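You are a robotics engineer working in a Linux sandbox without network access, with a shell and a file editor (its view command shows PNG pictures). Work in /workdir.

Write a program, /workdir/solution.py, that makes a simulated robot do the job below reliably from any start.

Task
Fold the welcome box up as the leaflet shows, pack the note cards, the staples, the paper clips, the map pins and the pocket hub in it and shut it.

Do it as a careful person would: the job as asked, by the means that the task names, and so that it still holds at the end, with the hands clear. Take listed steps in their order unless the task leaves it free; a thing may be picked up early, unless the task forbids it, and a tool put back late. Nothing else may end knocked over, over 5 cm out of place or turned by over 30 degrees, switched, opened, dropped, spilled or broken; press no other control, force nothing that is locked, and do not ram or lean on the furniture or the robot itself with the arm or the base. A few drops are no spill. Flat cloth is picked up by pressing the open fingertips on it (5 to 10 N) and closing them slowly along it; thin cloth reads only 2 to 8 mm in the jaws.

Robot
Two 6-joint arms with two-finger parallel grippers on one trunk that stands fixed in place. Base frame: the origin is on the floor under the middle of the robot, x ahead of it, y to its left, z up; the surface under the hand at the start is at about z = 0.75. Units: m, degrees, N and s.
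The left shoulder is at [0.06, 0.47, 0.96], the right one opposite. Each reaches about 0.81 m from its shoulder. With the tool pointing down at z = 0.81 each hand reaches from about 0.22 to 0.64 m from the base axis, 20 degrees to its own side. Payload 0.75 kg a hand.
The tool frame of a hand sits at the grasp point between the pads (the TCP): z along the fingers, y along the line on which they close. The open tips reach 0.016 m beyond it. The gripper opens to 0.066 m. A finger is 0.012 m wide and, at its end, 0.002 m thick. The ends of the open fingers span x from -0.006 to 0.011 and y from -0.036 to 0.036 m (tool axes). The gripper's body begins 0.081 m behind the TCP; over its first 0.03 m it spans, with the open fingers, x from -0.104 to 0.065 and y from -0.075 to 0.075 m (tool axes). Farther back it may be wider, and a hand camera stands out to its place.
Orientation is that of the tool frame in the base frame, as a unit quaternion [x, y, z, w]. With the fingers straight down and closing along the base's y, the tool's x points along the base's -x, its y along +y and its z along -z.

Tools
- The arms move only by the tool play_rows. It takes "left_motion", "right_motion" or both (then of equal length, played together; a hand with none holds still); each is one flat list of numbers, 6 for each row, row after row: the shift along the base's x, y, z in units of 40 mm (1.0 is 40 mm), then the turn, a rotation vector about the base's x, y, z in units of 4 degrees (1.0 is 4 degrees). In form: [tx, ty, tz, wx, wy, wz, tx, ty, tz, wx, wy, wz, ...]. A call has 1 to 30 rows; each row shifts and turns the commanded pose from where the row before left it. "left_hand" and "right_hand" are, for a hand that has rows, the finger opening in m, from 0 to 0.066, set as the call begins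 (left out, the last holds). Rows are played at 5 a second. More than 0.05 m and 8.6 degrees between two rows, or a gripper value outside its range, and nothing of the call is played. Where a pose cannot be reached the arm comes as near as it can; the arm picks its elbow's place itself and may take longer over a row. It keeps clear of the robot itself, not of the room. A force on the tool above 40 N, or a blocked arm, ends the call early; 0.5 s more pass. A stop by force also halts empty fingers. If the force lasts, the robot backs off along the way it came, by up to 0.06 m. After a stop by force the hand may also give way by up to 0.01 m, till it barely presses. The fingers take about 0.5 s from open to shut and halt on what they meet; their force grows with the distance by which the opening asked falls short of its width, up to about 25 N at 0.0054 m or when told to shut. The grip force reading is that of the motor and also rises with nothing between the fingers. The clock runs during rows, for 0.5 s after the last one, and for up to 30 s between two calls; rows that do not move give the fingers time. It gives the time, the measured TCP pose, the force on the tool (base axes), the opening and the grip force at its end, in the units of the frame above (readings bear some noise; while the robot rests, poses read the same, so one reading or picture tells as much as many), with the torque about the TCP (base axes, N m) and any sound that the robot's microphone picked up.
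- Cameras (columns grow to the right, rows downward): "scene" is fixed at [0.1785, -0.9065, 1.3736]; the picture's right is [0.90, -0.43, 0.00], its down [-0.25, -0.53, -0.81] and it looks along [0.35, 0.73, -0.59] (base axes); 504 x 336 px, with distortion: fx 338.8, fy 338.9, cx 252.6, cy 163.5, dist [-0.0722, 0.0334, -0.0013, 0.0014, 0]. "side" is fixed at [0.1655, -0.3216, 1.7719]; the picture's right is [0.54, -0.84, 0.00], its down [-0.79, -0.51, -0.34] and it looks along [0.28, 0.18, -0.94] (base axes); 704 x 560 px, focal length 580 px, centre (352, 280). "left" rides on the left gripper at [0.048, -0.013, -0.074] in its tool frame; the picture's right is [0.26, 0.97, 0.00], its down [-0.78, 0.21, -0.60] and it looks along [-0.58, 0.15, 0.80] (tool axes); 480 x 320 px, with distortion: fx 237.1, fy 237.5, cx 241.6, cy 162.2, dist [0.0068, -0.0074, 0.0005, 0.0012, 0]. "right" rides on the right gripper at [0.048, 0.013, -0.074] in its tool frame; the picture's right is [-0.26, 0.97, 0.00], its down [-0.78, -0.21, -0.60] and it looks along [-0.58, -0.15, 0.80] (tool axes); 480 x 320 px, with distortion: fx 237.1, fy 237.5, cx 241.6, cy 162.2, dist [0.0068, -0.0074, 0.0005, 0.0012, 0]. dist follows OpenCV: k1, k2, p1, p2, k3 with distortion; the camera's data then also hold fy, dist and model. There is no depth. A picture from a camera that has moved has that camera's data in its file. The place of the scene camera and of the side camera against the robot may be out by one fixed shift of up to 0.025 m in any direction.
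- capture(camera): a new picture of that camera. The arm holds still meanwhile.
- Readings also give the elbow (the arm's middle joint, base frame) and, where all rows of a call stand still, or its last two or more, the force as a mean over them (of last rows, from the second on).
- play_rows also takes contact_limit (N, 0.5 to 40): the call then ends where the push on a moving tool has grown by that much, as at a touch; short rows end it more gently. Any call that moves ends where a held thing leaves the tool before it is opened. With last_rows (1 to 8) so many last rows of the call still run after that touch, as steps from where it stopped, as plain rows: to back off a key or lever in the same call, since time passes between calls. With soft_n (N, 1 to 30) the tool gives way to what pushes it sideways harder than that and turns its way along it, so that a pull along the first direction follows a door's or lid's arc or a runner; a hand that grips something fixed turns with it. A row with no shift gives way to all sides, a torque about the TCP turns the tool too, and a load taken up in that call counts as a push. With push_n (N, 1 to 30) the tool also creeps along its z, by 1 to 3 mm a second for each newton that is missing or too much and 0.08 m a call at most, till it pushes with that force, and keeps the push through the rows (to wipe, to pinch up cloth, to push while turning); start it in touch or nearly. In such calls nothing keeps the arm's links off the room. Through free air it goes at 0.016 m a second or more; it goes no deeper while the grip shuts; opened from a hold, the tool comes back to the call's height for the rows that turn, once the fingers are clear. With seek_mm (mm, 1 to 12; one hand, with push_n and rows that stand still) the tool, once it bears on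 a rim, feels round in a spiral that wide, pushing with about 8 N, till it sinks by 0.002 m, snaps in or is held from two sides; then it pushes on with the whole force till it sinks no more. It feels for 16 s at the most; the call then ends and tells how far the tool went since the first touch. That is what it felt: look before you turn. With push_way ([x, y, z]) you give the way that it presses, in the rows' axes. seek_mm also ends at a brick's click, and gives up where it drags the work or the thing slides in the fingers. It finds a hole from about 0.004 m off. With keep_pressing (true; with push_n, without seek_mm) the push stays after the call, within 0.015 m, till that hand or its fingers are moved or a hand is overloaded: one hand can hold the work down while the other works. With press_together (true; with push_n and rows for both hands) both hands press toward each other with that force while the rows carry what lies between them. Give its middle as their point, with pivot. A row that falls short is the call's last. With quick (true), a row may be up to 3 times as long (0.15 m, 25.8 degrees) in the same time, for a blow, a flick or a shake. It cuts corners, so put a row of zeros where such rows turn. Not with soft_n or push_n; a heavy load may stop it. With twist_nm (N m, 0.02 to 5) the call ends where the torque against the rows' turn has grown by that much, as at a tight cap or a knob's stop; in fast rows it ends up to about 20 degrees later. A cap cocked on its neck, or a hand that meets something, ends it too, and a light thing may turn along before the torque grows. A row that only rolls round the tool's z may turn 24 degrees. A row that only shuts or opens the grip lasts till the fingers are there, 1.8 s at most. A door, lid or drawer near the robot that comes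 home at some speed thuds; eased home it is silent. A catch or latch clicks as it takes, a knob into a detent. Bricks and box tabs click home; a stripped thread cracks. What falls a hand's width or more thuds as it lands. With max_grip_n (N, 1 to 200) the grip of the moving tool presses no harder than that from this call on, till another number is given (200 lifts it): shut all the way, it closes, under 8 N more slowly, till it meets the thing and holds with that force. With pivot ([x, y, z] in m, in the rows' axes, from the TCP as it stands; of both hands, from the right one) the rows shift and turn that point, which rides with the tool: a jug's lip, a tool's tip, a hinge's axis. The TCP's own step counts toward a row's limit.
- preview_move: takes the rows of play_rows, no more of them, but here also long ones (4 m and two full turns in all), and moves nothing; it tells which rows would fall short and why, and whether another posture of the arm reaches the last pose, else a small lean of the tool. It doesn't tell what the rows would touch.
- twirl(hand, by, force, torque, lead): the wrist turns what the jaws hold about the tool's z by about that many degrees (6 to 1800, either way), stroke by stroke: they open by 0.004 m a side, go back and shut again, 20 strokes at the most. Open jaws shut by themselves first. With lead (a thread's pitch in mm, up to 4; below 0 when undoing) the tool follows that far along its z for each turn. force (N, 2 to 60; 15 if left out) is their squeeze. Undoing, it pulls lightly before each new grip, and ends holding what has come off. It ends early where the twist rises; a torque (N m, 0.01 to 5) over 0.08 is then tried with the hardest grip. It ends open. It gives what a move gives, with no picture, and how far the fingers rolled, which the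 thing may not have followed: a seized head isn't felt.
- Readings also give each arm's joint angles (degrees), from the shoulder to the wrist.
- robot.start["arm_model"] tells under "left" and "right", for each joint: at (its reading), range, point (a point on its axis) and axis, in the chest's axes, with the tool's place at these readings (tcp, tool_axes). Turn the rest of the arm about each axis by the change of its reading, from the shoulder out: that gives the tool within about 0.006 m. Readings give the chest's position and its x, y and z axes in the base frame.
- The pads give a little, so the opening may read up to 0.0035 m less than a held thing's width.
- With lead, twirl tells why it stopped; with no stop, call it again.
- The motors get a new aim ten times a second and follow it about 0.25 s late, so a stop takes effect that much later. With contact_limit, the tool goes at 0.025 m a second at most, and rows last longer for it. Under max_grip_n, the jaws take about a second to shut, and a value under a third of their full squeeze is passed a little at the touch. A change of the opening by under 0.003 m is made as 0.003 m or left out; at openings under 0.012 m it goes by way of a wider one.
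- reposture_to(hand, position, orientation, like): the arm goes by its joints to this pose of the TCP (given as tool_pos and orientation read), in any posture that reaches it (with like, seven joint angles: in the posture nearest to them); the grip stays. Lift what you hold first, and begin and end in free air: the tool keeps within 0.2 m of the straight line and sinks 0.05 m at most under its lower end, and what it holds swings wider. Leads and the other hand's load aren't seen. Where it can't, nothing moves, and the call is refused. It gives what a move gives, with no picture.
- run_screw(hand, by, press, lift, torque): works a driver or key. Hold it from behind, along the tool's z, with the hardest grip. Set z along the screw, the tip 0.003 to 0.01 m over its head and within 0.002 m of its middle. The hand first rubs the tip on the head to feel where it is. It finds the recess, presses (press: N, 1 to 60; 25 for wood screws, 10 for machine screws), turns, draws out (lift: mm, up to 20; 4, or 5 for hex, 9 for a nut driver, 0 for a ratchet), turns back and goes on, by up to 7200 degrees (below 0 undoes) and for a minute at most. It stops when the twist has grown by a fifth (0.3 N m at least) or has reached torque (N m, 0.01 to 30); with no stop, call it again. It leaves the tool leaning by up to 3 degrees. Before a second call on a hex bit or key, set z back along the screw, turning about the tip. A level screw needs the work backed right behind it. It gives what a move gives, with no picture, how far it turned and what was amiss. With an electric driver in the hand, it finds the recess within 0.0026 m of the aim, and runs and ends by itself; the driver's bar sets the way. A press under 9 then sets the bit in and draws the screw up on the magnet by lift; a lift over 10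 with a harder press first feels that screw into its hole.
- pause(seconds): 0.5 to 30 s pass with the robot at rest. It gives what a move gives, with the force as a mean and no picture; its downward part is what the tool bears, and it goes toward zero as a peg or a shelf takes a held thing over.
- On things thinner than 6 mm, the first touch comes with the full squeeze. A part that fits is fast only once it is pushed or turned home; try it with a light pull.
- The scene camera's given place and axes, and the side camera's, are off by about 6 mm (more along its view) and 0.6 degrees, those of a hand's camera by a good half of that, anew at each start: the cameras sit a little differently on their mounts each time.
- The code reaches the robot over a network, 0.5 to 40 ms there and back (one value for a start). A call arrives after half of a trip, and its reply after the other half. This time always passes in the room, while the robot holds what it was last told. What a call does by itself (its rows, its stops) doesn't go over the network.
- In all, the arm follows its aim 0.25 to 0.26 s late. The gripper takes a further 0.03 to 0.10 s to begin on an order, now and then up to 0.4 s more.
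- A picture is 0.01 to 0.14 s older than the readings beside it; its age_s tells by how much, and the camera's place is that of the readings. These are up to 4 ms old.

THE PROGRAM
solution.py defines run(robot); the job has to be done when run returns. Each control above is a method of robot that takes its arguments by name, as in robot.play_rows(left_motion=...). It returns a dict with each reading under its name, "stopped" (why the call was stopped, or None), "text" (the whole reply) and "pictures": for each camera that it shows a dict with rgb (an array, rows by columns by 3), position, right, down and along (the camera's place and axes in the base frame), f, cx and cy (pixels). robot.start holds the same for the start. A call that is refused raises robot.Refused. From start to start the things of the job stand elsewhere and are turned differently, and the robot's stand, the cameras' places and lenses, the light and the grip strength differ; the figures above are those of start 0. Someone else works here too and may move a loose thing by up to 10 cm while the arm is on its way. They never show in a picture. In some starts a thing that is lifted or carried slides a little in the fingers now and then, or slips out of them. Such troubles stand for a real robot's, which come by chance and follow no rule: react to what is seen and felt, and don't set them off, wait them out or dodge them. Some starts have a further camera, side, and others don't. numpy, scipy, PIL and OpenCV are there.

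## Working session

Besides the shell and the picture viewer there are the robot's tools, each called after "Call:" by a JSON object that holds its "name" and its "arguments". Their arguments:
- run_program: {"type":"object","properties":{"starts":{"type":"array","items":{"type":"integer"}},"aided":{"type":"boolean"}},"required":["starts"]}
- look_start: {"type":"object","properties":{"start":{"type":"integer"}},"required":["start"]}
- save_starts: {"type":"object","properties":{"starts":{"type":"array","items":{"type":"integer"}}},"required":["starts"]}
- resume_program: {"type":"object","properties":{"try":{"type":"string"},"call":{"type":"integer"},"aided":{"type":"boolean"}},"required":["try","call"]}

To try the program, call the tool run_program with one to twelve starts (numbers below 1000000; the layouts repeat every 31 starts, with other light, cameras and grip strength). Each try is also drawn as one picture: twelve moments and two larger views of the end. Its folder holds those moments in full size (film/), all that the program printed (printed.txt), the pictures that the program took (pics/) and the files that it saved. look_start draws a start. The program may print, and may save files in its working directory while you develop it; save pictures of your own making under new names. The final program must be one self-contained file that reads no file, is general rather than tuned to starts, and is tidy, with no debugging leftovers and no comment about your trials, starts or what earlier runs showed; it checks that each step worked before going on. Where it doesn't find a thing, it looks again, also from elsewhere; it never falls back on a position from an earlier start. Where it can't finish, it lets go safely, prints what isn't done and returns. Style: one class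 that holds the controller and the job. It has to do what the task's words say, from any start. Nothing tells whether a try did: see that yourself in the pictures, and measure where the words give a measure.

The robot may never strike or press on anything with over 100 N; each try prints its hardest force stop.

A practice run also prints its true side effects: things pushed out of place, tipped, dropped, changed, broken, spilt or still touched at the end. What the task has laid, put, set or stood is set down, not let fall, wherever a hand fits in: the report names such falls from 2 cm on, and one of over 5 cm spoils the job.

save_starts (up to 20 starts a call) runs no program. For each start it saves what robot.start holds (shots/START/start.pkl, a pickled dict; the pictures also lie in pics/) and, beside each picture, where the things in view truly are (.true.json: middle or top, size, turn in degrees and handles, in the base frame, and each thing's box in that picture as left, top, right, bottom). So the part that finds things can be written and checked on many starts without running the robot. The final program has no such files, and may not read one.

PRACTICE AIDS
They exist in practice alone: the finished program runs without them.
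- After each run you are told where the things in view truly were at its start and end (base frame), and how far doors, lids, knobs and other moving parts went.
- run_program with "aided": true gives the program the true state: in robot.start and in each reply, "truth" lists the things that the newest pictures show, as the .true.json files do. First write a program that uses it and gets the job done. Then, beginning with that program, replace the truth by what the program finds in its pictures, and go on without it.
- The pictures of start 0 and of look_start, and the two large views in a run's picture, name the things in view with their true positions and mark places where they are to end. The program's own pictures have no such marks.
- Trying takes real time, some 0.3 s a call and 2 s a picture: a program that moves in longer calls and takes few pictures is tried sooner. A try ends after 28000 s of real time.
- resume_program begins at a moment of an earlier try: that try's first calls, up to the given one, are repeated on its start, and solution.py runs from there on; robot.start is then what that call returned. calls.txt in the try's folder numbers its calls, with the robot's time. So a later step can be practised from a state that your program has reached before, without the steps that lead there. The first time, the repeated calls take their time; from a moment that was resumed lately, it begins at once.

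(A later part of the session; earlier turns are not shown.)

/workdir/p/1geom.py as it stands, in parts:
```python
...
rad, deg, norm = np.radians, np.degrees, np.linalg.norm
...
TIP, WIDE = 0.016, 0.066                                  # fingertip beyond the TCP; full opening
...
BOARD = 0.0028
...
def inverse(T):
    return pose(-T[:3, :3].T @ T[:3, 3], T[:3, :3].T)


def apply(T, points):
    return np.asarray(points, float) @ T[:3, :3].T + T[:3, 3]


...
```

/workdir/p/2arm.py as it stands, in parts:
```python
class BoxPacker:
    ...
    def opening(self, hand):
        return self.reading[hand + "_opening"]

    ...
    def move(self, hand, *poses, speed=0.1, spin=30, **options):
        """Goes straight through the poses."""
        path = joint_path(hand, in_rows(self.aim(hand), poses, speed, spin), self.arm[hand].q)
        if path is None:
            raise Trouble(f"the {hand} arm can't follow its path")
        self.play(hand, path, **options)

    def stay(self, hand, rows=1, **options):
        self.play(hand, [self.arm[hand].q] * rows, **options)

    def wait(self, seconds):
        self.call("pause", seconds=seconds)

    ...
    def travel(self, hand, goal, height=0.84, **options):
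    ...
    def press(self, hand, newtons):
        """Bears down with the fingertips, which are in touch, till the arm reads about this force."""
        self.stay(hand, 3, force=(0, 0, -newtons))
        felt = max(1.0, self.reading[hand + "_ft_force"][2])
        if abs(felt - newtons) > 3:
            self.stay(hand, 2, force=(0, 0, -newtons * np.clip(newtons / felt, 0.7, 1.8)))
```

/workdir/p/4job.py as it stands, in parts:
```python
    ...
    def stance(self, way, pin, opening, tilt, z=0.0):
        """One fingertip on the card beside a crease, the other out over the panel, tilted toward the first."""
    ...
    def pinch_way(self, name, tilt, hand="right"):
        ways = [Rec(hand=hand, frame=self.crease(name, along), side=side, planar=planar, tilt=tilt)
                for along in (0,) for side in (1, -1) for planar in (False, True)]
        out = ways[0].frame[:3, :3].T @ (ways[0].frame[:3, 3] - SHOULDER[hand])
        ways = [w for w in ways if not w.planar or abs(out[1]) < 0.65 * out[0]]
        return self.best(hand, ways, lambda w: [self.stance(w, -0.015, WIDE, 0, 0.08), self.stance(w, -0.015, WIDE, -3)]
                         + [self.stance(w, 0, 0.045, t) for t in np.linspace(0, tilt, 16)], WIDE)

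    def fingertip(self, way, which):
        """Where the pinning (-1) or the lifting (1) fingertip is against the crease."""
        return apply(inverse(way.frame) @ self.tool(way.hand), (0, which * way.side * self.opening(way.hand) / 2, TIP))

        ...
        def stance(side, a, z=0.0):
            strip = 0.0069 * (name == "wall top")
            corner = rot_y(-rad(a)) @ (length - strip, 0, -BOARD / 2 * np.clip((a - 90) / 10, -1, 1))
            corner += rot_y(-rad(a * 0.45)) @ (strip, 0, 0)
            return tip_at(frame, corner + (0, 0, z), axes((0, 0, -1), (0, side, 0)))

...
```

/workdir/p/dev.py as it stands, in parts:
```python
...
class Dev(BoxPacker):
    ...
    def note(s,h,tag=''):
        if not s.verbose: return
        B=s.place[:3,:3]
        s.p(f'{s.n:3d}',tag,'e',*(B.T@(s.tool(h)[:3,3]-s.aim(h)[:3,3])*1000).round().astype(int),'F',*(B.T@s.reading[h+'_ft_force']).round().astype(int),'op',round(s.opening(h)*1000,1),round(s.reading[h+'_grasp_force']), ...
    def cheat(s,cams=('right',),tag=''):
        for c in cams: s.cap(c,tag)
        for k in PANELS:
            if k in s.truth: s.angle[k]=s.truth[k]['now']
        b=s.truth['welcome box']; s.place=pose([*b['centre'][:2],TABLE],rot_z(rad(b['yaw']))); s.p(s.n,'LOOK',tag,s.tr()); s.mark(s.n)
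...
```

```bash
cd /workdir && cat p/4job.py p/dev.py p/x.py show.py
```

```text
    # ------------------------------------------------------------------ folding

    def crease(self, name, along=0.0):
        """The frame on a panel's crease, fixed to its parent: x outward, z toward the box's inside."""
        return panel_frames(self.place, self.angle)[PANELS[name].parent] @ PANELS[name].crease @ pose((0, along, 0))

    def best(self, hand, options, poses_of, opening):
        """The option whose poses the arm follows with the most room."""
        rated = []
        for option in options:
            poses = poses_of(option)
            path = joint_path(hand, in_rows(poses[0], poses, 0.2, 40))
            if path is not None:
                room = min(joint_room(q) for q in path)
                swing = deg(np.abs(np.diff(path, axis=0)).sum())
                rated.append((min(room, 25) - 0.05 * swing - 0.02 * deg(np.abs(path[0] - self.arm[hand].q).sum()), option))
        if not rated:
            raise Trouble(f"the {hand} hand can't get there")
        return max(rated, key=lambda pair: pair[0])[1]

    def stance(self, way, pin, opening, tilt, z=0.0):
        """One fingertip on the card beside a crease, the other out over the panel, tilted toward the first."""
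        R, tip = axes((0, 0, -1), (way.side, 0, 0)), (0, -way.side * opening / 2, TIP)
        T = tip_at(way.frame, (pin, 0, BOARD / 2 + z), rot_y(-rad(tilt)) @ R, tip)
        for _ in range(3 if way.planar and tilt > 0 else 0):
            out = way.frame[:3, :3].T @ (T[:3, 3] - SHOULDER[way.hand])
            lean = np.arctan(out[1] / out[0] * np.sin(rad(tilt)))
            T = tip_at(way.frame, (pin, 0, BOARD / 2 + z + 0.0055 * abs(np.sin(lean))),
                       rot_y(-rad(tilt)) @ rot_x(lean) @ R, tip)
        return T

    def pinch_way(self, name, tilt, hand="right"):
        ways = [Rec(hand=hand, frame=self.crease(name, along), side=side, planar=planar, tilt=tilt)
                for along in (0,) for side in (1, -1) for planar in (False, True)]
        out = ways[0].frame[:3, :3].T @ (ways[0].frame[:3, 3] - SHOULDER[hand])
        ways = [w for w in ways if not w.planar or abs(out[1]) < 0.65 * out[0]]
        return self.best(hand, ways, lambda w: [self.stance(w, -0.015, WIDE, 0, 0.08), self.stance(w, -0.015, WIDE, -3)]
                         + [self.stance(w, 0, 0.045, t) for t in np.linspace(0, tilt, 16)], WIDE)

    def fingertip(self, way, which):
        """Where the pinning (-1) or the lifting (1) fingertip is against the crease."""
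        return apply(inverse(way.frame) @ self.tool(way.hand), (0, which * way.side * self.opening(way.hand) / 2, TIP))

    def break_crease(self, way, length, top=20, excess=0.0007):
        """One finger pins the card beside the crease; the other takes the flat panel by its edge and rolls it up."""
        hand, span = way.hand, min(WIDE, length + 0.024)
        pin, lean = length - span, -deg((BOARD + excess) / span)
        self.travel(hand, self.stance(way, pin + 0.004, span, lean, 0.02), 0.84, opening=span, max_grip_n=200)
        self.move(hand, self.stance(way, pin + 0.004, span, lean), speed=0.04)
        self.move(hand, *[self.stance(way, pin, span, lean)] * 2, force=(0, 0, -2))
        self.press(hand, 23)
        self.stay(hand, opening=length - 0.012, max_grip_n=10)
        for tilts in [[0]] + np.array_split(np.arange(2, top + 1, 2), top // 10):
            span = self.opening(hand)
            pin = max(pin, length - span - 0.003)
            self.move(hand, *[self.stance(way, pin, span, t) for t in tilts], spin=11)
            if tilts[0] == 0:
                shift = self.fingertip(way, 1)[0] + 0.0007 - length
        self.wait(2)
        self.note(hand, "broken")
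        held = self.reading[hand + "_grasp_force"] > 3 and self.opening(hand) > length - 0.006
        self.stay(hand, 2, opening=self.opening(hand) + 0.008, max_grip_n=200, force=(0, 0, -5))
        self.move(hand, self.stance(way, pin, span + 0.004, top, 0.02), force=(0, 0, 0))
        self.move(hand, *[self.stance(way, -0.003, length + 0.012, t, 0.02) for t in np.linspace(top, 0, 6)[1:]], opening=length + 0.012)
        if held:
            way.frame = way.frame @ pose((shift, 0, 0))
        return held

    def pump(self, way, length, name, least=0):
        """With one finger in the crease, the other fetches the panel and rolls it farther."""
        hand, wide = way.hand, length + 0.012
        span = length * np.cos(rad(self.angle[name])) + 0.002
        self.move(hand, self.stance(way, -0.004, span + 0.008, 0), speed=0.05, opening=span + 0.008)
        if not self.arm[hand].force.any():
            self.press(hand, 18)
        self.move(hand, self.stance(way, -0.004, span, -1), speed=0.004, opening=max(least, span - 0.018), max_grip_n=11)
        self.note(hand, f"closed {self.fingertip(way, -1) * 1000}")
        for tilts in np.array_split(np.linspace(0, way.tilt, 16), 2):
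            self.move(hand, *[self.stance(way, -0.002, self.opening(hand), t) for t in tilts], spin=20)
        self.wait(5)
        self.note(hand, f"tilted {self.fingertip(way, -1) * 1000}")
        self.move(hand, self.stance(way, -0.002, wide, way.tilt), opening=wide, max_grip_n=200)
        self.move(hand, *[self.stance(way, -0.002, wide, t) for t in np.linspace(way.tilt, 0, 11)[1:]])
        self.note(hand, "back")

    def fork(self, way, length, name, lean):
        """Takes the panel by its faces and bends it well past upright."""
        hand, angle = way.hand, self.angle[name]
        skew = rad(90 - lean - angle)
        depth = min(0.028, (length - 0.006) * np.cos(skew))

        def held(tilt, at=None):
            """The lifting finger has the panel's edge at this depth, the other one's tip is on its face."""
            at = rad(90 + tilt if at is None else at)
            T = self.stance(way, length * np.cos(at), 0, tilt, length * np.sin(at) - BOARD / 2)
            return T @ pose((0, -way.side * depth * np.tan(rad(90 + tilt) - at) / 2, depth))

        gap = depth * np.tan(skew)
        self.move(hand, held(-lean, angle), speed=0.04, force=(0, 0, 0), opening=gap + 0.016)
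        self.stay(hand, 3, opening=0, max_grip_n=16)
        self.move(hand, *[held(-lean, 90 - lean - deg(np.arctan(g / depth))) for g in np.arange(gap, 0, -0.003)], held(-lean))
        self.note(hand, "closed")
        self.stay(hand, 2, opening=0, max_grip_n=200)
        self.note(hand, "forked")
        self.move(hand, *[held(t) for t in np.linspace(-lean, way.tilt, 16)])
        self.wait(8)
        self.note(hand, "bent")
        self.angle[name] = self.keep * (88 + way.tilt)
        self.move(hand, *[held(t) for t in np.linspace(way.tilt, self.angle[name] - 88, 12)])
        self.note(hand, "back")
        self.stay(hand, opening=0.02)
        self.move(hand, self.aim(hand) @ pose((0, 0, -0.05)))

    def roll(self, name, length, goal, hand="right"):
        """Sets the shut fingertips on a standing panel's edge and takes it round and down to this angle."""
        frame, angle = self.crease(name), self.angle[name]

        def stance(side, a, z=0.0):
            strip = 0.0069 * (name == "wall top")
            corner = rot_y(-rad(a)) @ (length - strip, 0, -BOARD / 2 * np.clip((a - 90) / 10, -1, 1))
            corner += rot_y(-rad(a * 0.45)) @ (strip, 0, 0)
            return tip_at(frame, corner + (0, 0, z), axes((0, 0, -1), (0, side, 0)))

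        side = self.best(hand, (1, -1), lambda s: [stance(s, angle), stance(s, goal)], 0)
        self.travel(hand, stance(side, angle, 0.012), 0.82, opening=0.02, max_grip_n=200)
        self.move(hand, stance(side, angle), speed=0.04)
        self.cap('left'); self.note(hand, "touch")
        self.move(hand, stance(side, 88), speed=0.01, force=frame[:3, :3] @ (-2, 0, -13))
        self.cap('left'); self.note(hand, "pressed")
        arc = [stance(side, a) for a in np.linspace(95, goal, 9)]
        self.move(hand, *arc[:3], speed=0.03, force=(0, 0, -13))
        self.note(hand, "roll")
        self.move(hand, *arc[3:], speed=0.03, force=(0, 0, -10))
        self.cap('left'); self.note(hand, "rolled")
        self.wait(8)
        self.note(hand, f"rolled {goal}")
        self.move(hand, *[stance(side, a, 0.002) for a in np.linspace(goal, goal * self.keep, 5)],
                  stance(side, goal * self.keep, 0.03), speed=0.06, force=(0, 0, 0))

    def drag(self, point, shift):
        """Slides the box by pressing on it at this point of its floor."""
        hand = "right"
        start = apply(self.place, (*point, BOARD))
        way = start - SHOULDER[hand]
        down = tip_at(pose(), start, rot_z(np.arctan2(way[1], way[0])) @ DOWN)
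        shift = np.r_[shift, 0]
        self.travel(hand, pose((0, 0, 0.015)) @ down, opening=0.02)
        self.move(hand, down, speed=0.04)
        self.stay(hand, 2, force=(0, 0, -9))
        self.move(hand, pose(shift) @ down, speed=0.05, force=(0, 0, -9) + 4.5 * unit(shift))
        self.stay(hand, 2, force=(0, 0, -9))
        self.move(hand, pose(shift + (0, 0, 0.07)) @ down, force=(0, 0, 0))

    def leaning(self, hand, point, tilt, roll=0):
        """The fingertips on a point, the tool leaning back toward its shoulder."""
        out = point - SHOULDER[hand]
        return tip_at(pose(), point, rot_z(np.arctan2(out[1], out[0])) @ rot_y(-rad(tilt)) @ DOWN @ rot_z(rad(roll)))

    def hold_down(self, hand, point, tilt=35, newtons=14):
        down = self.leaning(hand, apply(self.place, (*point, BOARD + 0.0055 * np.sin(rad(tilt)))), tilt)
        self.travel(hand, pose((0, 0, 0.02)) @ down, 0.84, opening=0.02, max_grip_n=200)
        self.move(hand, down, speed=0.04)
        self.press(hand, newtons)

    def let_go(self, hand, height=0.08):
        self.move(hand, pose((0, 0, height)) @ self.aim(hand), force=(0, 0, 0))

    def turn_ear(self, name, goal, hand="right", lean=0):
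        frame, angle = self.crease(name), self.angle[name]
        up = np.sign(frame[2, 1])

        def held(side, a, z=0.0):
            return tip_at(frame @ pose(R=rot_y(-rad(a))), (0.038, up * (0.002 + z), 0), axes((np.tan(rad(lean)), -up, 0), (0, 0, side)))

        side = self.best(hand, (1, -1), lambda s: [held(s, a) for a in np.linspace(angle, goal, 8)], 0)
        self.travel(hand, held(side, angle, 0.035), 0.83, opening=0.022, max_grip_n=200)
        self.move(hand, held(side, angle), speed=0.06)
        self.stay(hand, opening=0, max_grip_n=200)
        self.move(hand, *[held(side, a, 0.002) for a in np.linspace(angle, goal, 22)], spin=41)
        self.wait(8)
        self.note(hand, "turned")
        self.move(hand, *[held(side, a, 0.002) for a in np.linspace(goal, self.keep * goal, 9)[1:]], spin=41)
        self.stay(hand, opening=0.018)
        self.move(hand, held(side, self.keep * goal, 0.04))

    def shift_box(self, name, point, goal, hand="right"):
        """Takes a standing wall near its top and slides the box to a new place."""
        frame = self.crease(name, point) @ pose(R=rot_y(-rad(self.angle[name])))

        def held(side, s, z=0.0):
            T = tip_at(frame, (0.022 + z, 0, 0), axes((-1, 0, 0), (0, 0, side)))
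            return blend(self.place, goal, s) @ inverse(self.place) @ T

        side = self.best(hand, (1, -1), lambda o: [held(o, s) for s in np.linspace(0, 1, 5)], 0)
        self.travel(hand, held(side, 0, 0.04), 0.84, opening=0.026, max_grip_n=200)
        self.move(hand, held(side, 0), speed=0.06)
        self.stay(hand, opening=0)
        self.move(hand, *[held(side, s) for s in np.linspace(0, 1, 6)[1:]], speed=0.06, spin=15)
        self.stay(hand, opening=0.02)
        self.move(hand, held(side, 1, 0.045))
        self.place = goal

    def lock_front(self, hand="left"):
        """One finger pushes the front wall upright; the other folds the inner wall down against it."""
        def stance(way, x, z, tilt, opening):
            R = rot_y(rad(tilt)) @ axes((0, 0, -1), (way.side, 0, 0)) @ rot_y(rad(way.lean * min(1, 1 - tilt / 45)))
            return tip_at(self.crease("front wall", way.along), (x, 0, z), R, (0, way.side * opening / 2, TIP))

        wall = rad(self.angle["front wall"])
        start = (0.05 * np.cos(wall) + 0.004, 0.05 * np.sin(wall) - 0.012, 45, WIDE)
        steps = [(0.012, 0.036, 45, WIDE), (0.002, 0.038, 35, WIDE), (0.002, 0.036, 18, 0.048), (0.002, 0.036, 0, 0.042),
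                 (0.002, 0.028, 0, 0.038), (0.002, 0.022, 0, 0.03), (0.002, 0.017, 0, 0.02), (0.002, 0.015, -2, 0.008)]
        ways = [Rec(side=side, lean=lean, along=along) for side in (1, -1) for lean in (0, 20, -20, 35, -35) for along in (0.025,)]
        way = self.best(hand, ways, lambda w: [stance(w, *step) for step in [start] + steps], WIDE)
        self.p(way)
        self.travel(hand, stance(way, *start) @ pose((0, 0, -0.04)), 0.88, opening=WIDE, max_grip_n=200)
        self.move(hand, stance(way, *start), speed=0.05)
        lag = 0
        for step in steps:
            goal = stance(way, *step)
            self.move(hand, pose((0, 0, -lag)) @ goal, speed=0.03, spin=14, opening=step[3], max_grip_n=24,
                      force=(0, 0, -np.interp(step[2], (0, 35), (8, 0))))
            lag = np.clip(lag + 0.8 * (self.tool(hand)[2, 3] - goal[2, 3]), -0.01, 0.025)
            self.note(hand, f"lock {step}"); self.cap('right')
        self.stay(hand, 2, opening=0, max_grip_n=200)
        self.wait(3)
        self.note(hand, "squeezed"); self.cap('right')
        self.mark(self.n)
        for f in (15, 22, 29, 34):
            self.stay(hand, 4, force=(0, 0, -f)); self.wait(3); self.note(hand, f"push {f}")
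        self.move(hand, goal, goal, force=(0, 0, 0))
        self.stay(hand, 2, opening=0.03)
        self.note(hand, "open")
        self.move(hand, self.aim(hand) @ pose((0, 0, -0.07)))


import pickle, copy, time, traceback
np.set_printoptions(precision=4,suppress=True,linewidth=200)
KNOWN=('taken','stopped','text','t','truth','pictures','chest position','chest axes','arm_model')
CAL={29:dict(right=[0.63,0.11,-0.25,-1.46,0.15,-1.07],left=[0.29,-0.29,0.37,-0.76,-0.44,-1.85]),20:dict(right=[0.44,-0.03,-0.02,-1.37,0.13,-1.0],left=[1.95,-1.1,0.94,-3.43,3.29,-2.6])}
def short(k): return ''.join(w[0] for w in k.split())
class Dev(BoxPacker):
    def __init__(s,robot,state=None):
        super().__init__(robot); s.log=[]; s.truth={}; s.n=0; s.out=[]; s.states={}; s.verbose=True
        if state: s.__dict__.update(pickle.load(open(f'/workdir/runs/{state[0]}/states.pkl','rb'))[state[1]])
        s.take(robot.start)
    def p(s,*a): s.out.append(' '.join(str(x) for x in a))
    def mark(s,name):
        s.states[name]=copy.deepcopy({k:v for k,v in s.__dict__.items() if k not in('robot','reading','log','out','states')})
        if isinstance(name,str): s.p('MARK',name,s.n,'t',s.reading['t'])
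    def call(s,control,**a):
        s.n+=1; return s.take(super().call(control,**a))
    def take(s,r):
        s.fresh=set()
        for t in r.get('truth') or []:
            k=t['name'].replace('welcome box ',''); s.truth[k]=t; s.fresh.add(k)
        if r.get('stopped'): s.p(s.n,'STOP',r['stopped'])
        for k in r:
            if k not in KNOWN and not k.startswith(('left_','right_')) and 'allow a turn' not in k and k!='stops so far': s.p(s.n,'NOTE',k,':',r[k])
        return r
    def cap(s,c,tag=''):
        p=s.call('capture',camera=c)['pictures'][c]
        s.log.append(dict(cam=c,tag=tag,pic=p,r={k:v for k,v in s.reading.items() if k not in('pictures','truth','text')},truth=dict(s.truth),fresh=s.fresh))
    def shown(s,k,t):
        last=s.__dict__.setdefault('last',{}); new=abs(last.get(k,0)-t['now'])>1.2
        if new: last[k]=t['now']
        return new
    def tr(s):
        b=s.truth['welcome box']
        return ' '.join(map(str,['box',*b['centre'][:2],round(b['yaw']),f"tilt{b['tilt']}" if b['tilt'] else '',*[short(k)+'='+str(round(t['now'])) for k,t in s.truth.items() if 'now' in t and k in s.fresh and s.shown(k,t)]]))
    def note(s,h,tag=''):
        if not s.verbose: return
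        B=s.place[:3,:3]
        s.p(f'{s.n:3d}',tag,'e',*(B.T@(s.tool(h)[:3,3]-s.aim(h)[:3,3])*1000).round().astype(int),'F',*(B.T@s.reading[h+'_ft_force']).round().astype(int),'op',round(s.opening(h)*1000,1),round(s.reading[h+'_grasp_force']),s.tr())
    def cheat(s,cams=('right',),tag=''):
        for c in cams: s.cap(c,tag)
        for k in PANELS:
            if k in s.truth: s.angle[k]=s.truth[k]['now']
        b=s.truth['welcome box']; s.place=pose([*b['centre'][:2],TABLE],rot_z(rad(b['yaw']))); s.p(s.n,'LOOK',tag,s.tr()); s.mark(s.n)
    def watch(s,h,pc,tgt):
        l=unit(np.array(tgt)-pc); y=unit(np.cross([0,0,1],l)); R=axes(l,y)@rot_y(rad(24))
        s.travel(h,pose(np.array(pc)-R@[0.048,0,-0.074],R),0.95,opening=WIDE)
    def begin(s,n):
        for h in SHOULDER: s.arm[h].offset=rad(CAL[n][h]); s.sync(h)
        s.cheat(('side',))
def run(robot):
    t0=time.time(); d=Dev(robot,STATE)
    try: job(d)
    except Exception: d.p(traceback.format_exc()[-700:])
    d.p('real',round(time.time()-t0),'calls',d.n)
    pickle.dump(d.log,open('log.pkl','wb')); pickle.dump(d.states,open('states.pkl','wb')); open('out.txt','w').write('\n'.join(d.out)+'\n')
STATE=('036_start29',232)
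def job(d):
    hand='right'; length=.054; span=WIDE
    way=d.pinch_way('wall top',55)
    def nt(tag):
        t=d.truth['wall top']['pivot']; c=apply(inverse(way.frame),t)[0]
        d.note(hand,f"{tag} A {(d.fingertip(way,-1)[0]-c)*1000:.1f} {d.fingertip(way,-1)[2]*1000:.1f}")
    pin, lean = length - span, -deg((BOARD + .0007) / span)
    d.travel(hand, d.stance(way, pin + 0.003, span, lean, 0.02), 0.84, opening=span, max_grip_n=200)
    d.move(hand, d.stance(way, pin + 0.003, span, lean), speed=0.04)
    d.move(hand, *[d.stance(way, pin-.002, span, lean)] * 2, force=(0, 0, -2))
    d.press(hand, 26); nt('pressed')
    d.stay(hand, opening=0.04, max_grip_n=10); nt('closed')
    for tilts in [[0]] + np.array_split(np.arange(2, 57, 2), 7):
        span = d.opening(hand)
        d.move(hand, *[d.stance(way, pin, span, t) for t in tilts], spin=5); nt(tilts[-1])
    d.wait(5); nt('held')
    d.stay(hand, 2, opening=WIDE, max_grip_n=200, force=(0, 0, -15))
    d.move(hand, *[d.stance(way, pin, WIDE, t) for t in np.linspace(56,0,8)]); nt('back')
    d.cheat(('left',))
import sys,glob,pickle,cv2,numpy as np
runs=sorted(glob.glob('runs/*')); a=sys.argv[1:]
run=[r for r in runs if a[0] in r][-1] if a and a[0]!='-' else runs[-1]
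print(run); print(open(run+'/out.txt').read())
L=pickle.load(open(run+'/log.pkl','rb'))
if len(a)>1: L=[e for e in L if e['cam'] in a[1]]
ims=[]; cv2.imwrite('v/a.png',np.zeros((8,8,3),np.uint8))
if not L: sys.exit()
for i,e in enumerate(L):
    im=e['pic']['rgb']
    if e['cam']=='left': im=im[::-1,::-1].copy()
    im=cv2.resize(im,(480,320),interpolation=cv2.INTER_AREA); im=np.clip(im*(230/np.percentile(im,98)),0,255).astype(np.uint8)
    cv2.putText(im,f"{i} {e['cam']} {e['tag']}",(4,16),0,0.55,(255,0,0),2); ims.append(im)
n=3 if len(ims)<=9 else 4
while len(ims)%n: ims.append(ims[0]*0)
im=np.vstack([np.hstack(ims[i:i+n]) for i in range(0,len(ims),n)])
cv2.imwrite('v/a.png',cv2.resize(im,None,fx=1320/im.shape[1],fy=1320/im.shape[1],interpolation=cv2.INTER_AREA)[...,::-1])
```

View /workdir/start0/pics/000_scene.png

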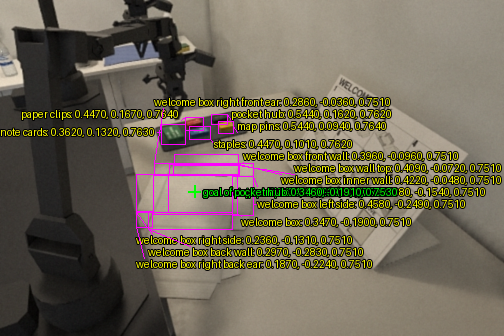

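```bash
cd /workdir && python3 show.py 045 && cat runs/036_start29/out.txt | tail -40 && cat runs/041_start29/out.txt | tail -30; cat src/flat.py; sed -n 1,55p src/kin.py
```

```text
runs/045_start29
237 pressed A -11.0 1.4 e 1 -1 0 F -7 -11 21 op 64.9 0 box 0.38 -0.317 176 
238 closed A -11.5 1.5 e 1 0 0 F -5 -7 18 op 64.3 10 box 0.38 -0.317 176 
239 0 A -11.3 1.5 e 1 1 0 F -7 -8 23 op 63.9 10 box 0.38 -0.317 176  wt=2 iw=2
240 8 A -11.8 1.6 e 1 1 0 F -6 -8 23 op 63.2 10 box 0.38 -0.318 176  wt=7 iw=7
241 16 A -11.3 2.1 e 2 2 1 F -8 -8 23 op 62.6 9 box 0.379 -0.318 176  wt=12 iw=12
242 24 A -11.8 2.2 e 2 2 0 F -6 -7 23 op 61.5 9 box 0.379 -0.318 176  wt=19 iw=15
243 32 A -12.0 2.4 e 2 2 0 F -6 -8 22 op 60.2 8 box 0.379 -0.318 176  wt=29
244 STOP stopped in row 7 (right hand): the force on the tool passed its limit at 41 N (the readings are from after the stop); the commanded pose is now the measured one
244 NOTE stopped in row 7 (right hand) : the force on the tool passed its limit at 41 N (the readings are from after the stop); the commanded pose is now the measured one
on.py", line 720, in run
    try: job(d)
         ~~~^^^
  File "solution.py", line 739, in job
    d.move(hand, *[d.stance(way, pin, span, t) for t in tilts], spin=5); nt(tilts[-1])
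    ~~~~~~^^^^^^^^^^^^^^^^^^^^^^^^^^^^^^^^^^^^^^^^^^^^^^^^^^^^^^^^^^^^^
  File "solution.py", line 354, in move
    self.play(hand, path, **options)
    ~~~~~~~~~^^^^^^^^^^^^^^^^^^^^^^^
  File "solution.py", line 347, in play
    raise Trouble(f"the {hand} arm stopped: {reply['stopped'] or 'a row fell short'}")
<run_path>.Trouble: the right arm stopped: stopped in row 7 (right hand): the force on the tool passed its limit at 41 N (the readings are from after the stop); the commanded pose is now the measured one

real 34 calls 244

217 turned e 7 -11 0 F 2 -2 0 op 3.7 33 box 0.372 -0.267 172 tilt1 rfe=133 rs=77 fw=0 bw=-2
221 LOOK  box 0.379 -0.269 174  rfe=79 rs=82
225 LOOK  box 0.379 -0.269 174  bw=0
MARK ears 225 t 496.9
232 LOOK  box 0.38 -0.316 176 
inner wall 1 False
243 broken e 1 1 0 F -2 -2 31 op 55.8 8 box 0.38 -0.317 176  wt=31 iw=14
True
250 closed [-4.5272  1.2019  1.3571] e 1 1 0 F -1 -1 16 op 53.4 10 box 0.379 -0.32 176  wt=12 iw=-1
253 tilted [-1.856   0.6085  3.0848] e 1 0 1 F -1 -1 18 op 47.6 9 box 0.379 -0.32 176  wt=33 iw=32
255 back e 1 -1 0 F 1 0 13 op 65.6 0 box 0.379 -0.32 176  wt=13 iw=14
257 closed [0.2637 0.2841 1.4024] e 1 -1 0 F 0 -4 11 op 44.9 9 box 0.379 -0.318 176 
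260 tilted [2.656  0.4691 6.1694] e 1 -2 2 F -1 -2 17 op 35.4 10 box 0.378 -0.319 176  wt=23 iw=60
262 back e 1 -3 1 F 0 0 15 op 65.6 0 box 0.378 -0.32 176  fw=-2 wt=10 iw=30
265 closed e 1 0 -2 F -2 -5 -2 op 2.0 17 box 0.376 -0.319 176 tilt2 fw=4 wt=23 iw=47
266 forked e 0 0 -2 F -2 -3 -3 op 2.0 32 box 0.376 -0.32 176 tilt2
268 bent e 1 1 -2 F -1 -2 3 op 1.7 33 box 0.375 -0.337 176  wt=31 iw=108
269 back e 2 1 -3 F 3 4 0 op 1.7 33 box 0.373 -0.323 176 tilt2 fw=3 wt=17 iw=64
273 LOOK  box 0.374 -0.323 176  fw=1
MARK top 273 t 600.2
real 213 calls 273
namespace(side=1, lean=-35, along=0.025)
0.0031287316553060053 0.0039109145691325065
332 lock (0.012, 0.036, 45, 0.066) e -5 -5 4 F 9 -5 1 op 66.0 0 box 0.407 -0.173 160  rfe=85 fw=69
0.005224342426132723 0.002619513463533396
334 lock (0.002, 0.038, 35, 0.066) e -7 -7 6 F -5 1 -1 op 66.0 0 box 0.407 -0.173 160  rfe=87 fw=80
0.003990707843392638 -0.001542043228425105
336 lock (0.002, 0.036, 18, 0.048) e -6 -5 4 F -1 1 1 op 47.6 0 box 0.407 -0.173 160  fw=83 iw=91
-0.0005739124333834942 -0.0057057753459701654
338 lock (0.002, 0.036, 0, 0.042) e 1 -1 -2 F 4 -6 2 op 41.8 1 box 0.407 -0.173 160  rfe=89 rs=84 fw=88 wt=20 iw=107
0.0011597710693043164 0.0021671043783597632
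340 lock (0.002, 0.028, 0, 0.038) e 1 0 2 F -1 1 1 op 40.5 12 box 0.407 -0.173 160  wt=16 iw=110
-0.002274719407470904 -0.004293113095969026
342 lock (0.002, 0.022, 0, 0.03) e 2 0 -3 F -3 2 0 op 30.6 4 box 0.407 -0.173 160  rs=86 fw=90 wt=22 iw=124
-0.003954712007483962 -0.002099990750016323
344 lock (0.002, 0.017, 0, 0.02) e 2 3 -4 F -9 10 -1 op 25.8 15 box 0.407 -0.173 160  wt=28 iw=126
-0.006443489082716702 -0.003110971344040925
346 lock (0.002, 0.015, -2, 0.008) e 5 3 -7 F -6 8 0 op 18.4 16 box 0.406 -0.17 160  wt=40 ls=87
349 squeezed e 5 -1 -8 F -4 4 0 op 8.5 33 box 0.406 -0.17 160  rs=88 wt=58 iw=121
352 open e 2 0 -2 F 4 -3 0 op 30.3 1 box 0.407 -0.171 160  wt=45 iw=118
355 LOOK  box 0.407 -0.171 160  rfe=86 fw=52 wt=31 iw=84
real 53 calls 355
from scipy.optimize import least_squares
TH=0.0028
HALF=[[(0,-0.1835),(0.039,-0.1835)],[(0.041,-0.1868),(0.072,-0.1868)],[(0.074,-0.1835),(0.0954,-0.1835),(0.0987,-0.141)],
 [(0.1045,-0.1395),(0.1374,-0.1395),(0.1475,-0.1187),(0.1475,-0.08)],[(0.149,-0.078),(0.149,0.078)],[(0.1475,0.08),(0.1475,0.113),(0.137,0.132),(0.112,0.132)],
 [(0.1087,0.139),(0.121,0.1494),(0.131,0.1643),(0.137,0.1785),(0.137,0.259),(0.098,0.274)],[(0.0918,0.2835),(0.08,0.321),(0,0.321)]]
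DARK=[((0.039,-0.0765),(0.073,-0.0765),0.0047),((0.1034,-0.131),(0.1034,-0.081),0.0023),((0.1027,0.079),(0.1027,0.129),0.0036)]
CREASE=[((0.1015,-0.075),(0.1015,0.075)),((0,0.0816),(0.097,0.0816)),((0,0.1291),(0.093,0.1291)),((0,0.2823),(0.088,0.2823)),((0.0968,0.14),(0.0968,0.27)),((0.107,0.0782),(0.145,0.0782)),((0.107,-0.0782),(0.145,-0.0782)),((0,-0.0816),(0.034,-0.0816))]
def flat_segments(step=0.015):
    S=[]
    def add(a,b,kind,w,idx):
        a=np.array(a);b=np.array(b);n=max(1,int(round(np.linalg.norm(b-a)/step)))
        t=unit(b-a); nrm=np.array([t[1],-t[0]])
        for sg in (1,-1):
            m=np.array([sg,1])
            for i in range(n):
                S.append((*((a+(b-a)*i/n)*m),*((a+(b-a)*(i+1)/n)*m),*(nrm*m),kind,w,idx))
    k=0
    for ch in HALF:
        for a,b in zip(ch,ch[1:]): add(a,b,0,0,k); k+=1
    for a,b,w in DARK: add(a,b,1,w,k); k+=1
    for a,b in CREASE: add(a,b,2,0.005,k); k+=1
    return np.array(S)
SEG=flat_segments()
def sample(img,uv):
    sh=uv.shape[:-1]; uv=uv.reshape(sh[0],-1,2).astype(np.float32)
    return cv2.remap(img,uv[...,0],uv[...,1],cv2.INTER_LINEAR,borderValue=np.nan).reshape(sh)
from scipy.ndimage import gaussian_filter1d as g1
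def logimg(c,hand=True):
    g=c.rgb.astype(np.float32).mean(2); L=np.log(g+8)
    if hand:
        gb=cv2.GaussianBlur(g,(0,0),1.2)
        dark=(gb<0.3*np.percentile(gb,85)).astype(np.uint8)
        dark=cv2.morphologyEx(dark,cv2.MORPH_OPEN,np.ones((9,9),np.uint8))
        L[cv2.dilate(dark,np.ones((7,7),np.uint8))>0]=np.nan
    return L
def responses(c,L,T,B,rng):
    z=np.full((len(SEG),1),TH)
    A=app(B,np.c_[SEG[:,0:2],z]);E=app(B,np.c_[SEG[:,2:4],z]);M=(A+E)/2
    N=np.c_[SEG[:,4:6],0*z]@B[:3,:3].T
    view=T[:3,3]-M; view/=np.linalg.norm(view,axis=1)[:,None]
    face=(view*N).sum(1)
    dz=np.where(SEG[:,6]==0,np.where(face>0,-TH*0.5,0),np.where(SEG[:,6]==1,0,0))
    for X in (A,E,M): X[:,2]+=dz
    a=c.proj(A,T);e=c.proj(E,T);m=c.proj(M,T)
    t=e-a;n=np.c_[t[:,1],-t[:,0]];n/=np.linalg.norm(n,axis=1)[:,None]+1e-9
    sc=((c.proj(M+N*0.001,T)-m)*n).sum(1); n*=np.sign(sc)[:,None]; sc=np.abs(sc)*1000
    o=np.arange(-rng-6,rng+6.01,0.5); s=np.linspace(-0.45,0.45,9)
    uv=m[:,None,None]+o[None,:,None,None]*n[:,None,None]+s[None,None,:,None]*t[:,None,None]
    p=sample(L,uv).mean(2)
    R=np.zeros_like(p)
    k=SEG[:,6]
    R[k==0]=-g1(p[k==0],1.6,axis=1,order=1,truncate=3)*8
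    R[k==1]=g1(p[k==1],3,axis=1,order=2,truncate=3.5)*25
    R[k==2]=g1(p[k==2]-np.nanmean(L),4,axis=1,order=2,truncate=3)*60
    R[k==1]=g1(p[k==1]-np.nanmean(L),3,axis=1,order=2,truncate=3.5)*25
    R=R[:,12:-12]; o=o[12:-12]
    ok=np.isfinite(R[:,len(o)//2])&(app(inv(T),M)[:,2]>0.03)
    return M,m,n,o,np.nan_to_num(R),ok,face
def peaks(R,o,sig):
    pk=(R[:,1:-1]>R[:,:-2])&(R[:,1:-1]>=R[:,2:])&(R[:,:-2]!=0)&(R[:,2:]!=0)
    W=R[:,1:-1]*pk*np.exp(-0.5*(o[1:-1]/sig)**2)
    i=W.argmax(1)+1; j=np.arange(len(R)); a,b,c=R[j,i-1],R[j,i],R[j,i+1]
    return o[i]+0.25*(a-c)/np.minimum(a-2*b+c,-1e-9),np.where(W.max(1)>0,b,0)
def nudge(T,x): return pose(T[:3,3]+x[:3],rotm(x[3:])@T[:3,:3])
def fit_cam(c,B,T0=None,hand=True,search=True):
    L=logimg(c,hand); T0=c.T if T0 is None else T0; T=T0
    if search:
        M,m,n,o,R,ok,_=responses(c,L,T,B,45)
        R=g1(np.clip(R,0,0.15),2,axis=1); best=-1
        g=np.arange(-32,32.1,1.5); D=np.stack(np.meshgrid(g,g),-1).reshape(-1,2); mc=m-[240,110]
        for ro in rad(np.arange(-7,7.1,1)):
          for sc in (-0.04,-0.02,0,0.02,0.04):
            off=D@n.T+((np.c_[-mc[:,1],mc[:,0]]*ro+mc*sc)*n).sum(1)
            v=R[np.arange(len(R)),np.clip(np.round((off-o[0])*2).astype(int),0,len(o)-1)].sum(1)
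            if v.max()>best: best=v.max(); bo=off[v.argmax()]
        f=lambda x: np.r_[(((c.proj(M,nudge(T0,x))-m)*n).sum(1)-bo)[ok]/3,x[:3]/0.01,x[3:]/0.1]
        x=least_squares(f,np.zeros(6)).x; T=nudge(T0,x)
    else: x=np.zeros(6)
    for rng in (7,5,3,2.5):
        M,m,n,o,R,ok,face=responses(c,L,T,B,rng)
        d,st=peaks(R,o,rng*0.7); ok&=st>0.03
        w=np.minimum(st/0.1,1)*np.where(SEG[:,6]==2,0.7,1)*np.where((SEG[:,6]==0)&(face>0.1),0.4,1)
        for it in range(3):
            e=((c.proj(M,nudge(T0,x))-m)*n).sum(1)-d
            ww=w/np.sqrt(1+(e/(rng*0.25))**2)
            f=lambda x: np.r_[((((c.proj(M,nudge(T0,x))-m)*n).sum(1)-d)*ww)[ok]/0.5,x[:3]/0.015,x[3:]/0.1]
            x=least_squares(f,x,method='lm').x
        T=nudge(T0,x)
    e=((c.proj(M,T)-m)*n).sum(1)-d; ok&=np.abs(e)<1.5
    return T,dict(P=app(inv(B),M)[ok],uv=(m+n*d[:,None])[ok],n=n[ok],w=w[ok],e=e[ok],seg=SEG[ok],face=face[ok])
def draw(c,T,B,z=1):
    im=cv2.resize(c.rgb,None,fx=z,fy=z,interpolation=cv2.INTER_CUBIC).copy()
    for s in SEG:
        P=app(B,[[s[0],s[1],TH],[s[2],s[3],TH]])
        if app(inv(T),P)[:,2].min()<0.03: continue
        p=(((c.proj(P,T)+0.5)*z-0.5)*16).astype(int)
        cv2.line(im,tuple(map(int,p[0])),tuple(map(int,(p[0]+p[1])//2)),(255,0,0),1,cv2.LINE_AA,4)
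    return im
import numpy as np, cv2, time, pickle
from scipy.spatial.transform import Rotation as Rot
np.set_printoptions(precision=4,suppress=True,linewidth=200)
rad=np.radians; deg=np.degrees
SHOULDER={'left':np.array([0.06,0.47,0.96]),'right':np.array([0.06,-0.47,0.96])}
SIGN={'left':np.array([-1,1,1,-1,1,-1.]),'right':np.ones(6)}
QLO=rad([-175,-104,2,-175,-105,-175]); QHI=rad([175,70,178,175,126,175])
def Rx(a): c,s=np.cos(a),np.sin(a); return np.array([[1,0,0],[0,c,-s],[0,s,c]])
def Ry(a): c,s=np.cos(a),np.sin(a); return np.array([[c,0,s],[0,1,0],[-s,0,c]])
def Rz(a): c,s=np.cos(a),np.sin(a); return np.array([[c,-s,0],[s,c,0],[0,0,1]])
def pose(p,R=np.eye(3)):
    T=np.eye(4); T[:3,:3]=R; T[:3,3]=p; return T
def inv(T): return pose(-T[:3,:3].T@T[:3,3],T[:3,:3].T)
def unit(v): v=np.asarray(v,float); return v/np.linalg.norm(v)
def app(T,p): return np.asarray(p,float)@T[:3,:3].T+T[:3,3]
def frame(z,y):
    z=unit(z); y=np.asarray(y,float); y=unit(y-z*(y@z)); return np.c_[np.cross(y,z),y,z]
def links(h,q):
    T=pose(SHOULDER[h],Rz(q[0])); out=[T]
    for p,R in (([0,0,0],Ry(q[1])),([0.05955,0,0.3],Ry(q[2])),([0,0,0.2],Rz(q[3])),([0,0,0.1],Ry(q[4])),([0,0,0.1998],Rz(q[5]))):
        T=T@pose(p,R); out.append(T)
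    return out
def fk(h,q): return links(h,q)[-1]
def ik(h,T,near=None):
    w=T[:3,3]-0.1998*T[:3,2]-SHOULDER[h]
    q1=np.arctan2(w[1],w[0]); r=np.hypot(w[0],w[1]); d=np.linalg.norm(w)
    a=np.hypot(0.05955,0.3); b=0.3; off=np.arctan2(0.05955,0.3)
    c=(d*d-a*a-b*b)/(2*a*b)
    if abs(c)>1: return None
    e=np.arccos(c)
    q2=np.arctan2(r,w[2])-np.arctan2(b*np.sin(e),a+b*np.cos(e))-off; q3=e+off
    M=(Rz(q1)@Ry(q2+q3)).T@T[:3,:3]
    q5=np.arccos(np.clip(M[2,2],-1,1)); q4=np.arctan2(M[1,2],M[0,2]); q6=np.arctan2(M[2,1],-M[2,0])
    q=np.array([q1,q2,q3,q4,q5,q6])
    if near is not None:
        alt=q+[0,0,0,np.pi,-2*q5,np.pi]
        c=[near+(x-near+np.pi)%(2*np.pi)-np.pi for x in (q,alt)]
        q=min(c,key=lambda x:np.abs(x-near).sum())
    return q
def margin(q): return -99 if q is None else deg(min((q-QLO).min(),(QHI-q).min()))
def rotvec(R): return Rot.from_matrix(R).as_rotvec()
def rotm(v): return Rot.from_rotvec(v).as_matrix()
def between(A,B,s): return pose(A[:3,3]+(B[:3,3]-A[:3,3])*s,rotm(rotvec(B[:3,:3]@A[:3,:3].T)*s)@A[:3,:3])
class Cam:
    def __init__(s,p):
        s.rgb=p['rgb']; s.K=np.array([[p['f'],0,p['cx']],[0,p.get('fy',p['f']),p['cy']],[0,0,1.]])
        s.dist=np.array(p.get('dist',np.zeros(5)),float)
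        R=Rot.from_matrix(np.c_[p['right'],p['down'],p['along']]).as_matrix()
        s.T=pose(p['position'],R)
    def proj(s,P,T=None):
        c=app(inv(s.T if T is None else T),P); z=np.maximum(c[...,2],1e-3)
        x=c[...,0]/z; y=c[...,1]/z; r2=np.minimum(x*x+y*y,2.0); k1,k2,p1,p2,k3=s.dist
        g=1+r2*(k1+r2*(k2+r2*k3))
        u=x*g+2*p1*x*y+p2*(r2+2*x*x); v=y*g+p1*(r2+2*y*y)+2*p2*x*y
        return np.stack([u*s.K[0,0]+s.K[0,2],v*s.K[1,1]+s.K[1,2]],-1)
```

```bash
cd /workdir && cat > p/x.py <<'E'
STATE=('036_start29',232)
def job(d):
    hand='right'; length=.054; span=WIDE
    way=d.pinch_way('wall top',55)
    def nt(tag):
        t=d.truth['wall top']['pivot']; c=apply(inverse(way.frame),t)[0]
        d.note(hand,f"{tag} A {(d.fingertip(way,-1)[0]-c)*1000:.1f} {d.fingertip(way,-1)[2]*1000:.1f}")
    pin, lean = length - span, -deg((BOARD + .0007) / span)
    d.travel(hand, d.stance(way, pin + 0.003, span, lean, 0.02), 0.84, opening=span, max_grip_n=200)
    d.move(hand, d.stance(way, pin + 0.003, span, lean), speed=0.04)
    d.move(hand, *[d.stance(way, pin-.002, span, lean)] * 2, force=(0, 0, -2))
    d.press(hand, 24); nt('pressed'); F=d.arm[hand].force
    d.stay(hand, opening=0.04, max_grip_n=10); nt('closed')
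    for tilts in [[0]] + np.array_split(np.arange(2, 57, 2), 7):
        span = d.opening(hand)
        d.move(hand, *[d.stance(way, pin, span, t) for t in tilts], spin=10, force=F*np.interp(tilts[-1],(24,40),(1,.7))); nt(tilts[-1])
    d.wait(5); nt('held')
    d.move(hand, d.stance(way, pin, WIDE, 56), opening=WIDE, max_grip_n=200)
    d.move(hand, *[d.stance(way, pin, WIDE, t) for t in np.linspace(56,0,8)]); nt('back')
    d.cheat(('left',))
    for k in range(2):
        span = min(WIDE, length*np.cos(rad(d.angle['wall top']))-pin)
        d.move(hand, d.stance(way, pin, span, -1), speed=0.004, opening=span-0.018, max_grip_n=10); nt('closed')
        for tilts in np.array_split(np.linspace(0, 56, 16), 4):
            d.move(hand, *[d.stance(way, pin, d.opening(hand), t) for t in tilts], spin=20); nt(round(tilts[-1]))
        d.wait(5); nt('held')
        d.move(hand, d.stance(way, pin, WIDE, 56), opening=WIDE, max_grip_n=200)
        d.move(hand, *[d.stance(way, pin, WIDE, t) for t in np.linspace(56,0,8)]); nt('back')
        d.cheat(('left',))
E
./mk
```

```text
(no output)
```

Call:
{"name": "resume_program", "arguments": {"try": "036_start29", "call": 232, "aided": true}}

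```text
start 29: the program ran to its end; ended at 561 s after 25 calls; force stops 1, the hardest at 49 N; side effects: kit box front is still touched; picture: runs/046_start29/film.png
truly, at the start (base frame, m): welcome box middle [0.407, -0.18, 0.751], turned 160.0 degrees; note cards middle [0.367, 0.118, 0.763], turned 119.0 degrees; welcome box inside top [0.406, -0.181, 0.753], turned 160.0 degrees; staples middle [0.456, 0.13, 0.762], turned -156.0 degrees; paper clips middle [0.426, 0.189, 0.764], turned -151.0 degrees; map pins middle [0.545, 0.169, 0.764], turned -158.0 degrees; pocket hub middle [0.514, 0.229, 0.762], turned -152.0 degrees; welcome box right front ear middle [0.326, -0.036, 0.751], turned to -0.0 degrees (shut 90.0, open 0.0); welcome box right side middle [0.289, -0.137, 0.751], turned to 0.0 degrees (shut 90.0, open 0.0); welcome box right back ear middle [0.253, -0.235, 0.751], turned to 0.0 degrees (shut 90.0, open 0.0); welcome box front wall middle [0.443, -0.08, 0.751], turned to -0.0 degrees (shut 90.0, open 0.0); goods tray middle [0.455, 0.161, 0.754], turned 116.0 degrees; welcome box wall top middle [0.452, -0.055, 0.751], turned to -0.0 degrees (shut 90.0, open 0.0); welcome box inner wall middle [0.462, -0.029, 0.751], turned to -0.0 degrees (shut 90.0, open 0.0); welcome box back wall middle [0.37, -0.279, 0.751], turned to -0.0 degrees (shut 90.0, open 0.0); welcome box right lid wing middle [0.226, -0.337, 0.751], turned to 0.0 degrees (shut 90.0, open 0.0)
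truly, at the end (base frame, m): welcome box middle [0.379, -0.324, 0.754], turned 177.0 degrees; note cards middle [0.367, 0.118, 0.763], turned 119.0 degrees; welcome box inside top [0.379, -0.326, 0.755], turned 177.0 degrees; staples middle [0.456, 0.13, 0.762], turned -156.0 degrees; paper clips middle [0.426, 0.189, 0.764], turned -151.0 degrees; map pins middle [0.545, 0.169, 0.764], turned -158.0 degrees; pocket hub middle [0.514, 0.229, 0.762], turned -152.0 degrees; welcome box inner wall middle [0.386, -0.17, 0.77], turned to 22.6 degrees (shut 90.0, open 0.0); welcome box wall top middle [0.385, -0.191, 0.754], turned to 17.5 degrees (shut 90.0, open 0.0); welcome box front wall middle [0.384, -0.218, 0.754], turned to -1.6 degrees (shut 90.0, open 0.0); welcome box right front ear middle [0.306, -0.237, 0.782], turned to 78.6 degrees (shut 90.0, open 0.0); welcome box left front ear middle [0.457, -0.249, 0.781], turned to 88.3 degrees (shut 90.0, open 0.0); welcome box left side middle [0.482, -0.329, 0.779], turned to 85.7 degrees (shut 90.0, open 0.0); welcome box right side middle [0.274, -0.319, 0.777], turned to 81.8 degrees (shut 90.0, open 0.0); welcome box right back ear middle [0.297, -0.399, 0.78], turned to 88.7 degrees (shut 90.0, open 0.0); welcome box left back ear middle [0.451, -0.407, 0.78], turned to 88.0 degrees (shut 90.0, open 0.0)
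truly, parts that move: welcome box right front ear turns from 90 (shut) to 0 (open) degrees: -0 at the start, -0 to 78.6 on the way, 78.6 at the end; welcome box right side turns from 90 (shut) to 0 (open) degrees: 0 at the start, 0 to 81.8 on the way, 81.8 at the end; welcome box right back ear turns from 90 (shut) to 0 (open) degrees: 0 at the start, 0 to 88.8 on the way, 88.7 at the end; welcome box front wall turns from 90 (shut) to 0 (open) degrees: -0 at the start, -1.6 to 0.1 on the way, -1.6 at the end; welcome box wall top turns from 90 (shut) to 0 (open) degrees: -0 at the start, -0 to 37.2 on the way, 17.5 at the end; welcome box inner wall turns from 90 (shut) to 0 (open) degrees: -0 at the start, -0 to 45.6 on the way, 22.6 at the end; welcome box back wall turns from 90 (shut) to 0 (open) degrees: -0 at the start, -0 to -0 on the way, -0 at the end; welcome box right lid wing turns from 90 (shut) to 0 (open) degrees: 0 at the start, 0 to 0 on the way, 0 at the end
```

```bash
cd /workdir && python3 show.py
```

```text
runs/046_start29
237 pressed A -11.2 1.3 e 1 -1 0 F -5 -8 18 op 64.9 0 box 0.38 -0.317 176 
238 closed A -11.4 1.5 e 1 0 0 F -4 -6 18 op 64.3 10 box 0.38 -0.317 176 
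239 0 A -11.2 1.4 e 1 1 0 F -5 -7 21 op 63.9 9 box 0.38 -0.317 176  wt=2 iw=2
240 8 A -11.3 1.8 e 1 1 0 F -6 -7 20 op 63.2 10 box 0.38 -0.317 176  wt=7 iw=7
241 16 A -11.3 2.2 e 2 2 1 F -6 -9 20 op 62.6 9 box 0.38 -0.318 176  wt=12 iw=12
242 24 A -11.5 2.2 e 2 2 0 F -6 -7 23 op 61.5 8 box 0.38 -0.318 176  wt=20 iw=15
243 32 A -8.6 2.6 e 3 1 0 F -5 -6 16 op 57.5 7 box 0.38 -0.32 177  wt=28
244 40 A -0.5 2.7 e 4 -4 -1 F -3 -7 23 op 50.7 7 box 0.38 -0.321 177  wt=32
245 48 A 1.5 3.0 e 4 -6 1 F -3 -10 22 op 48.6 8 box 0.38 -0.322 177  iw=22
246 56 A 1.2 2.9 e 4 -7 1 F -3 -8 24 op 47.9 9 box 0.38 -0.322 177  iw=30
247 held A 1.2 2.9 e 4 -7 1 F -5 -8 24 op 47.6 8 box 0.38 -0.322 177  wt=28 iw=34
249 back A 1.6 1.2 e 4 -4 0 F 3 -1 26 op 65.3 0 box 0.378 -0.325 177  wt=12 iw=14
250 LOOK  box 0.378 -0.325 177 
251 closed A 1.8 1.1 e 4 4 -1 F 6 6 30 op 47.6 4 box 0.378 -0.325 177  wt=11
252 11 A 1.5 1.9 e 4 -3 0 F -5 -7 15 op 45.9 0 box 0.378 -0.325 177  wt=17 iw=20
253 26 A 0.7 2.2 e 4 -3 1 F -4 -7 16 op 45.6 0 box 0.379 -0.326 177  wt=25 iw=26
254 41 A 0.3 2.3 e 4 -3 1 F 0 -3 28 op 44.9 0 box 0.379 -0.326 177  wt=33 iw=34
255 56 A -0.2 2.1 e 4 -2 0 F -1 -2 27 op 44.2 0 box 0.379 -0.326 177  wt=37 iw=45
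256 held A -0.2 2.1 e 4 -2 0 F -1 -2 27 op 44.2 0 box 0.379 -0.326 177 
257 STOP stopped in row 1 (right hand): the force on the tool passed its limit at 49 N (the readings are from after the stop); the commanded pose is now the measured one
257 NOTE stopped in row 1 (right hand) : the force on the tool passed its limit at 49 N (the readings are from after the stop); the commanded pose is now the measured one
olution.py", line 720, in run
    try: job(d)
         ~~~^^^
  File "solution.py", line 750, in job
    d.move(hand, d.stance(way, pin, WIDE, 56), opening=WIDE, max_grip_n=200)
    ~~~~~~^^^^^^^^^^^^^^^^^^^^^^^^^^^^^^^^^^^^^^^^^^^^^^^^^^^^^^^^^^^^^^^^^^
  File "solution.py", line 354, in move
    self.play(hand, path, **options)
    ~~~~~~~~~^^^^^^^^^^^^^^^^^^^^^^^
  File "solution.py", line 347, in play
    raise Trouble(f"the {hand} arm stopped: {reply['stopped'] or 'a row fell short'}")
<run_path>.Trouble: the right arm stopped: stopped in row 1 (right hand): the force on the tool passed its limit at 49 N (the readings are from after the stop); the commanded pose is now the measured one

real 73 calls 257
```

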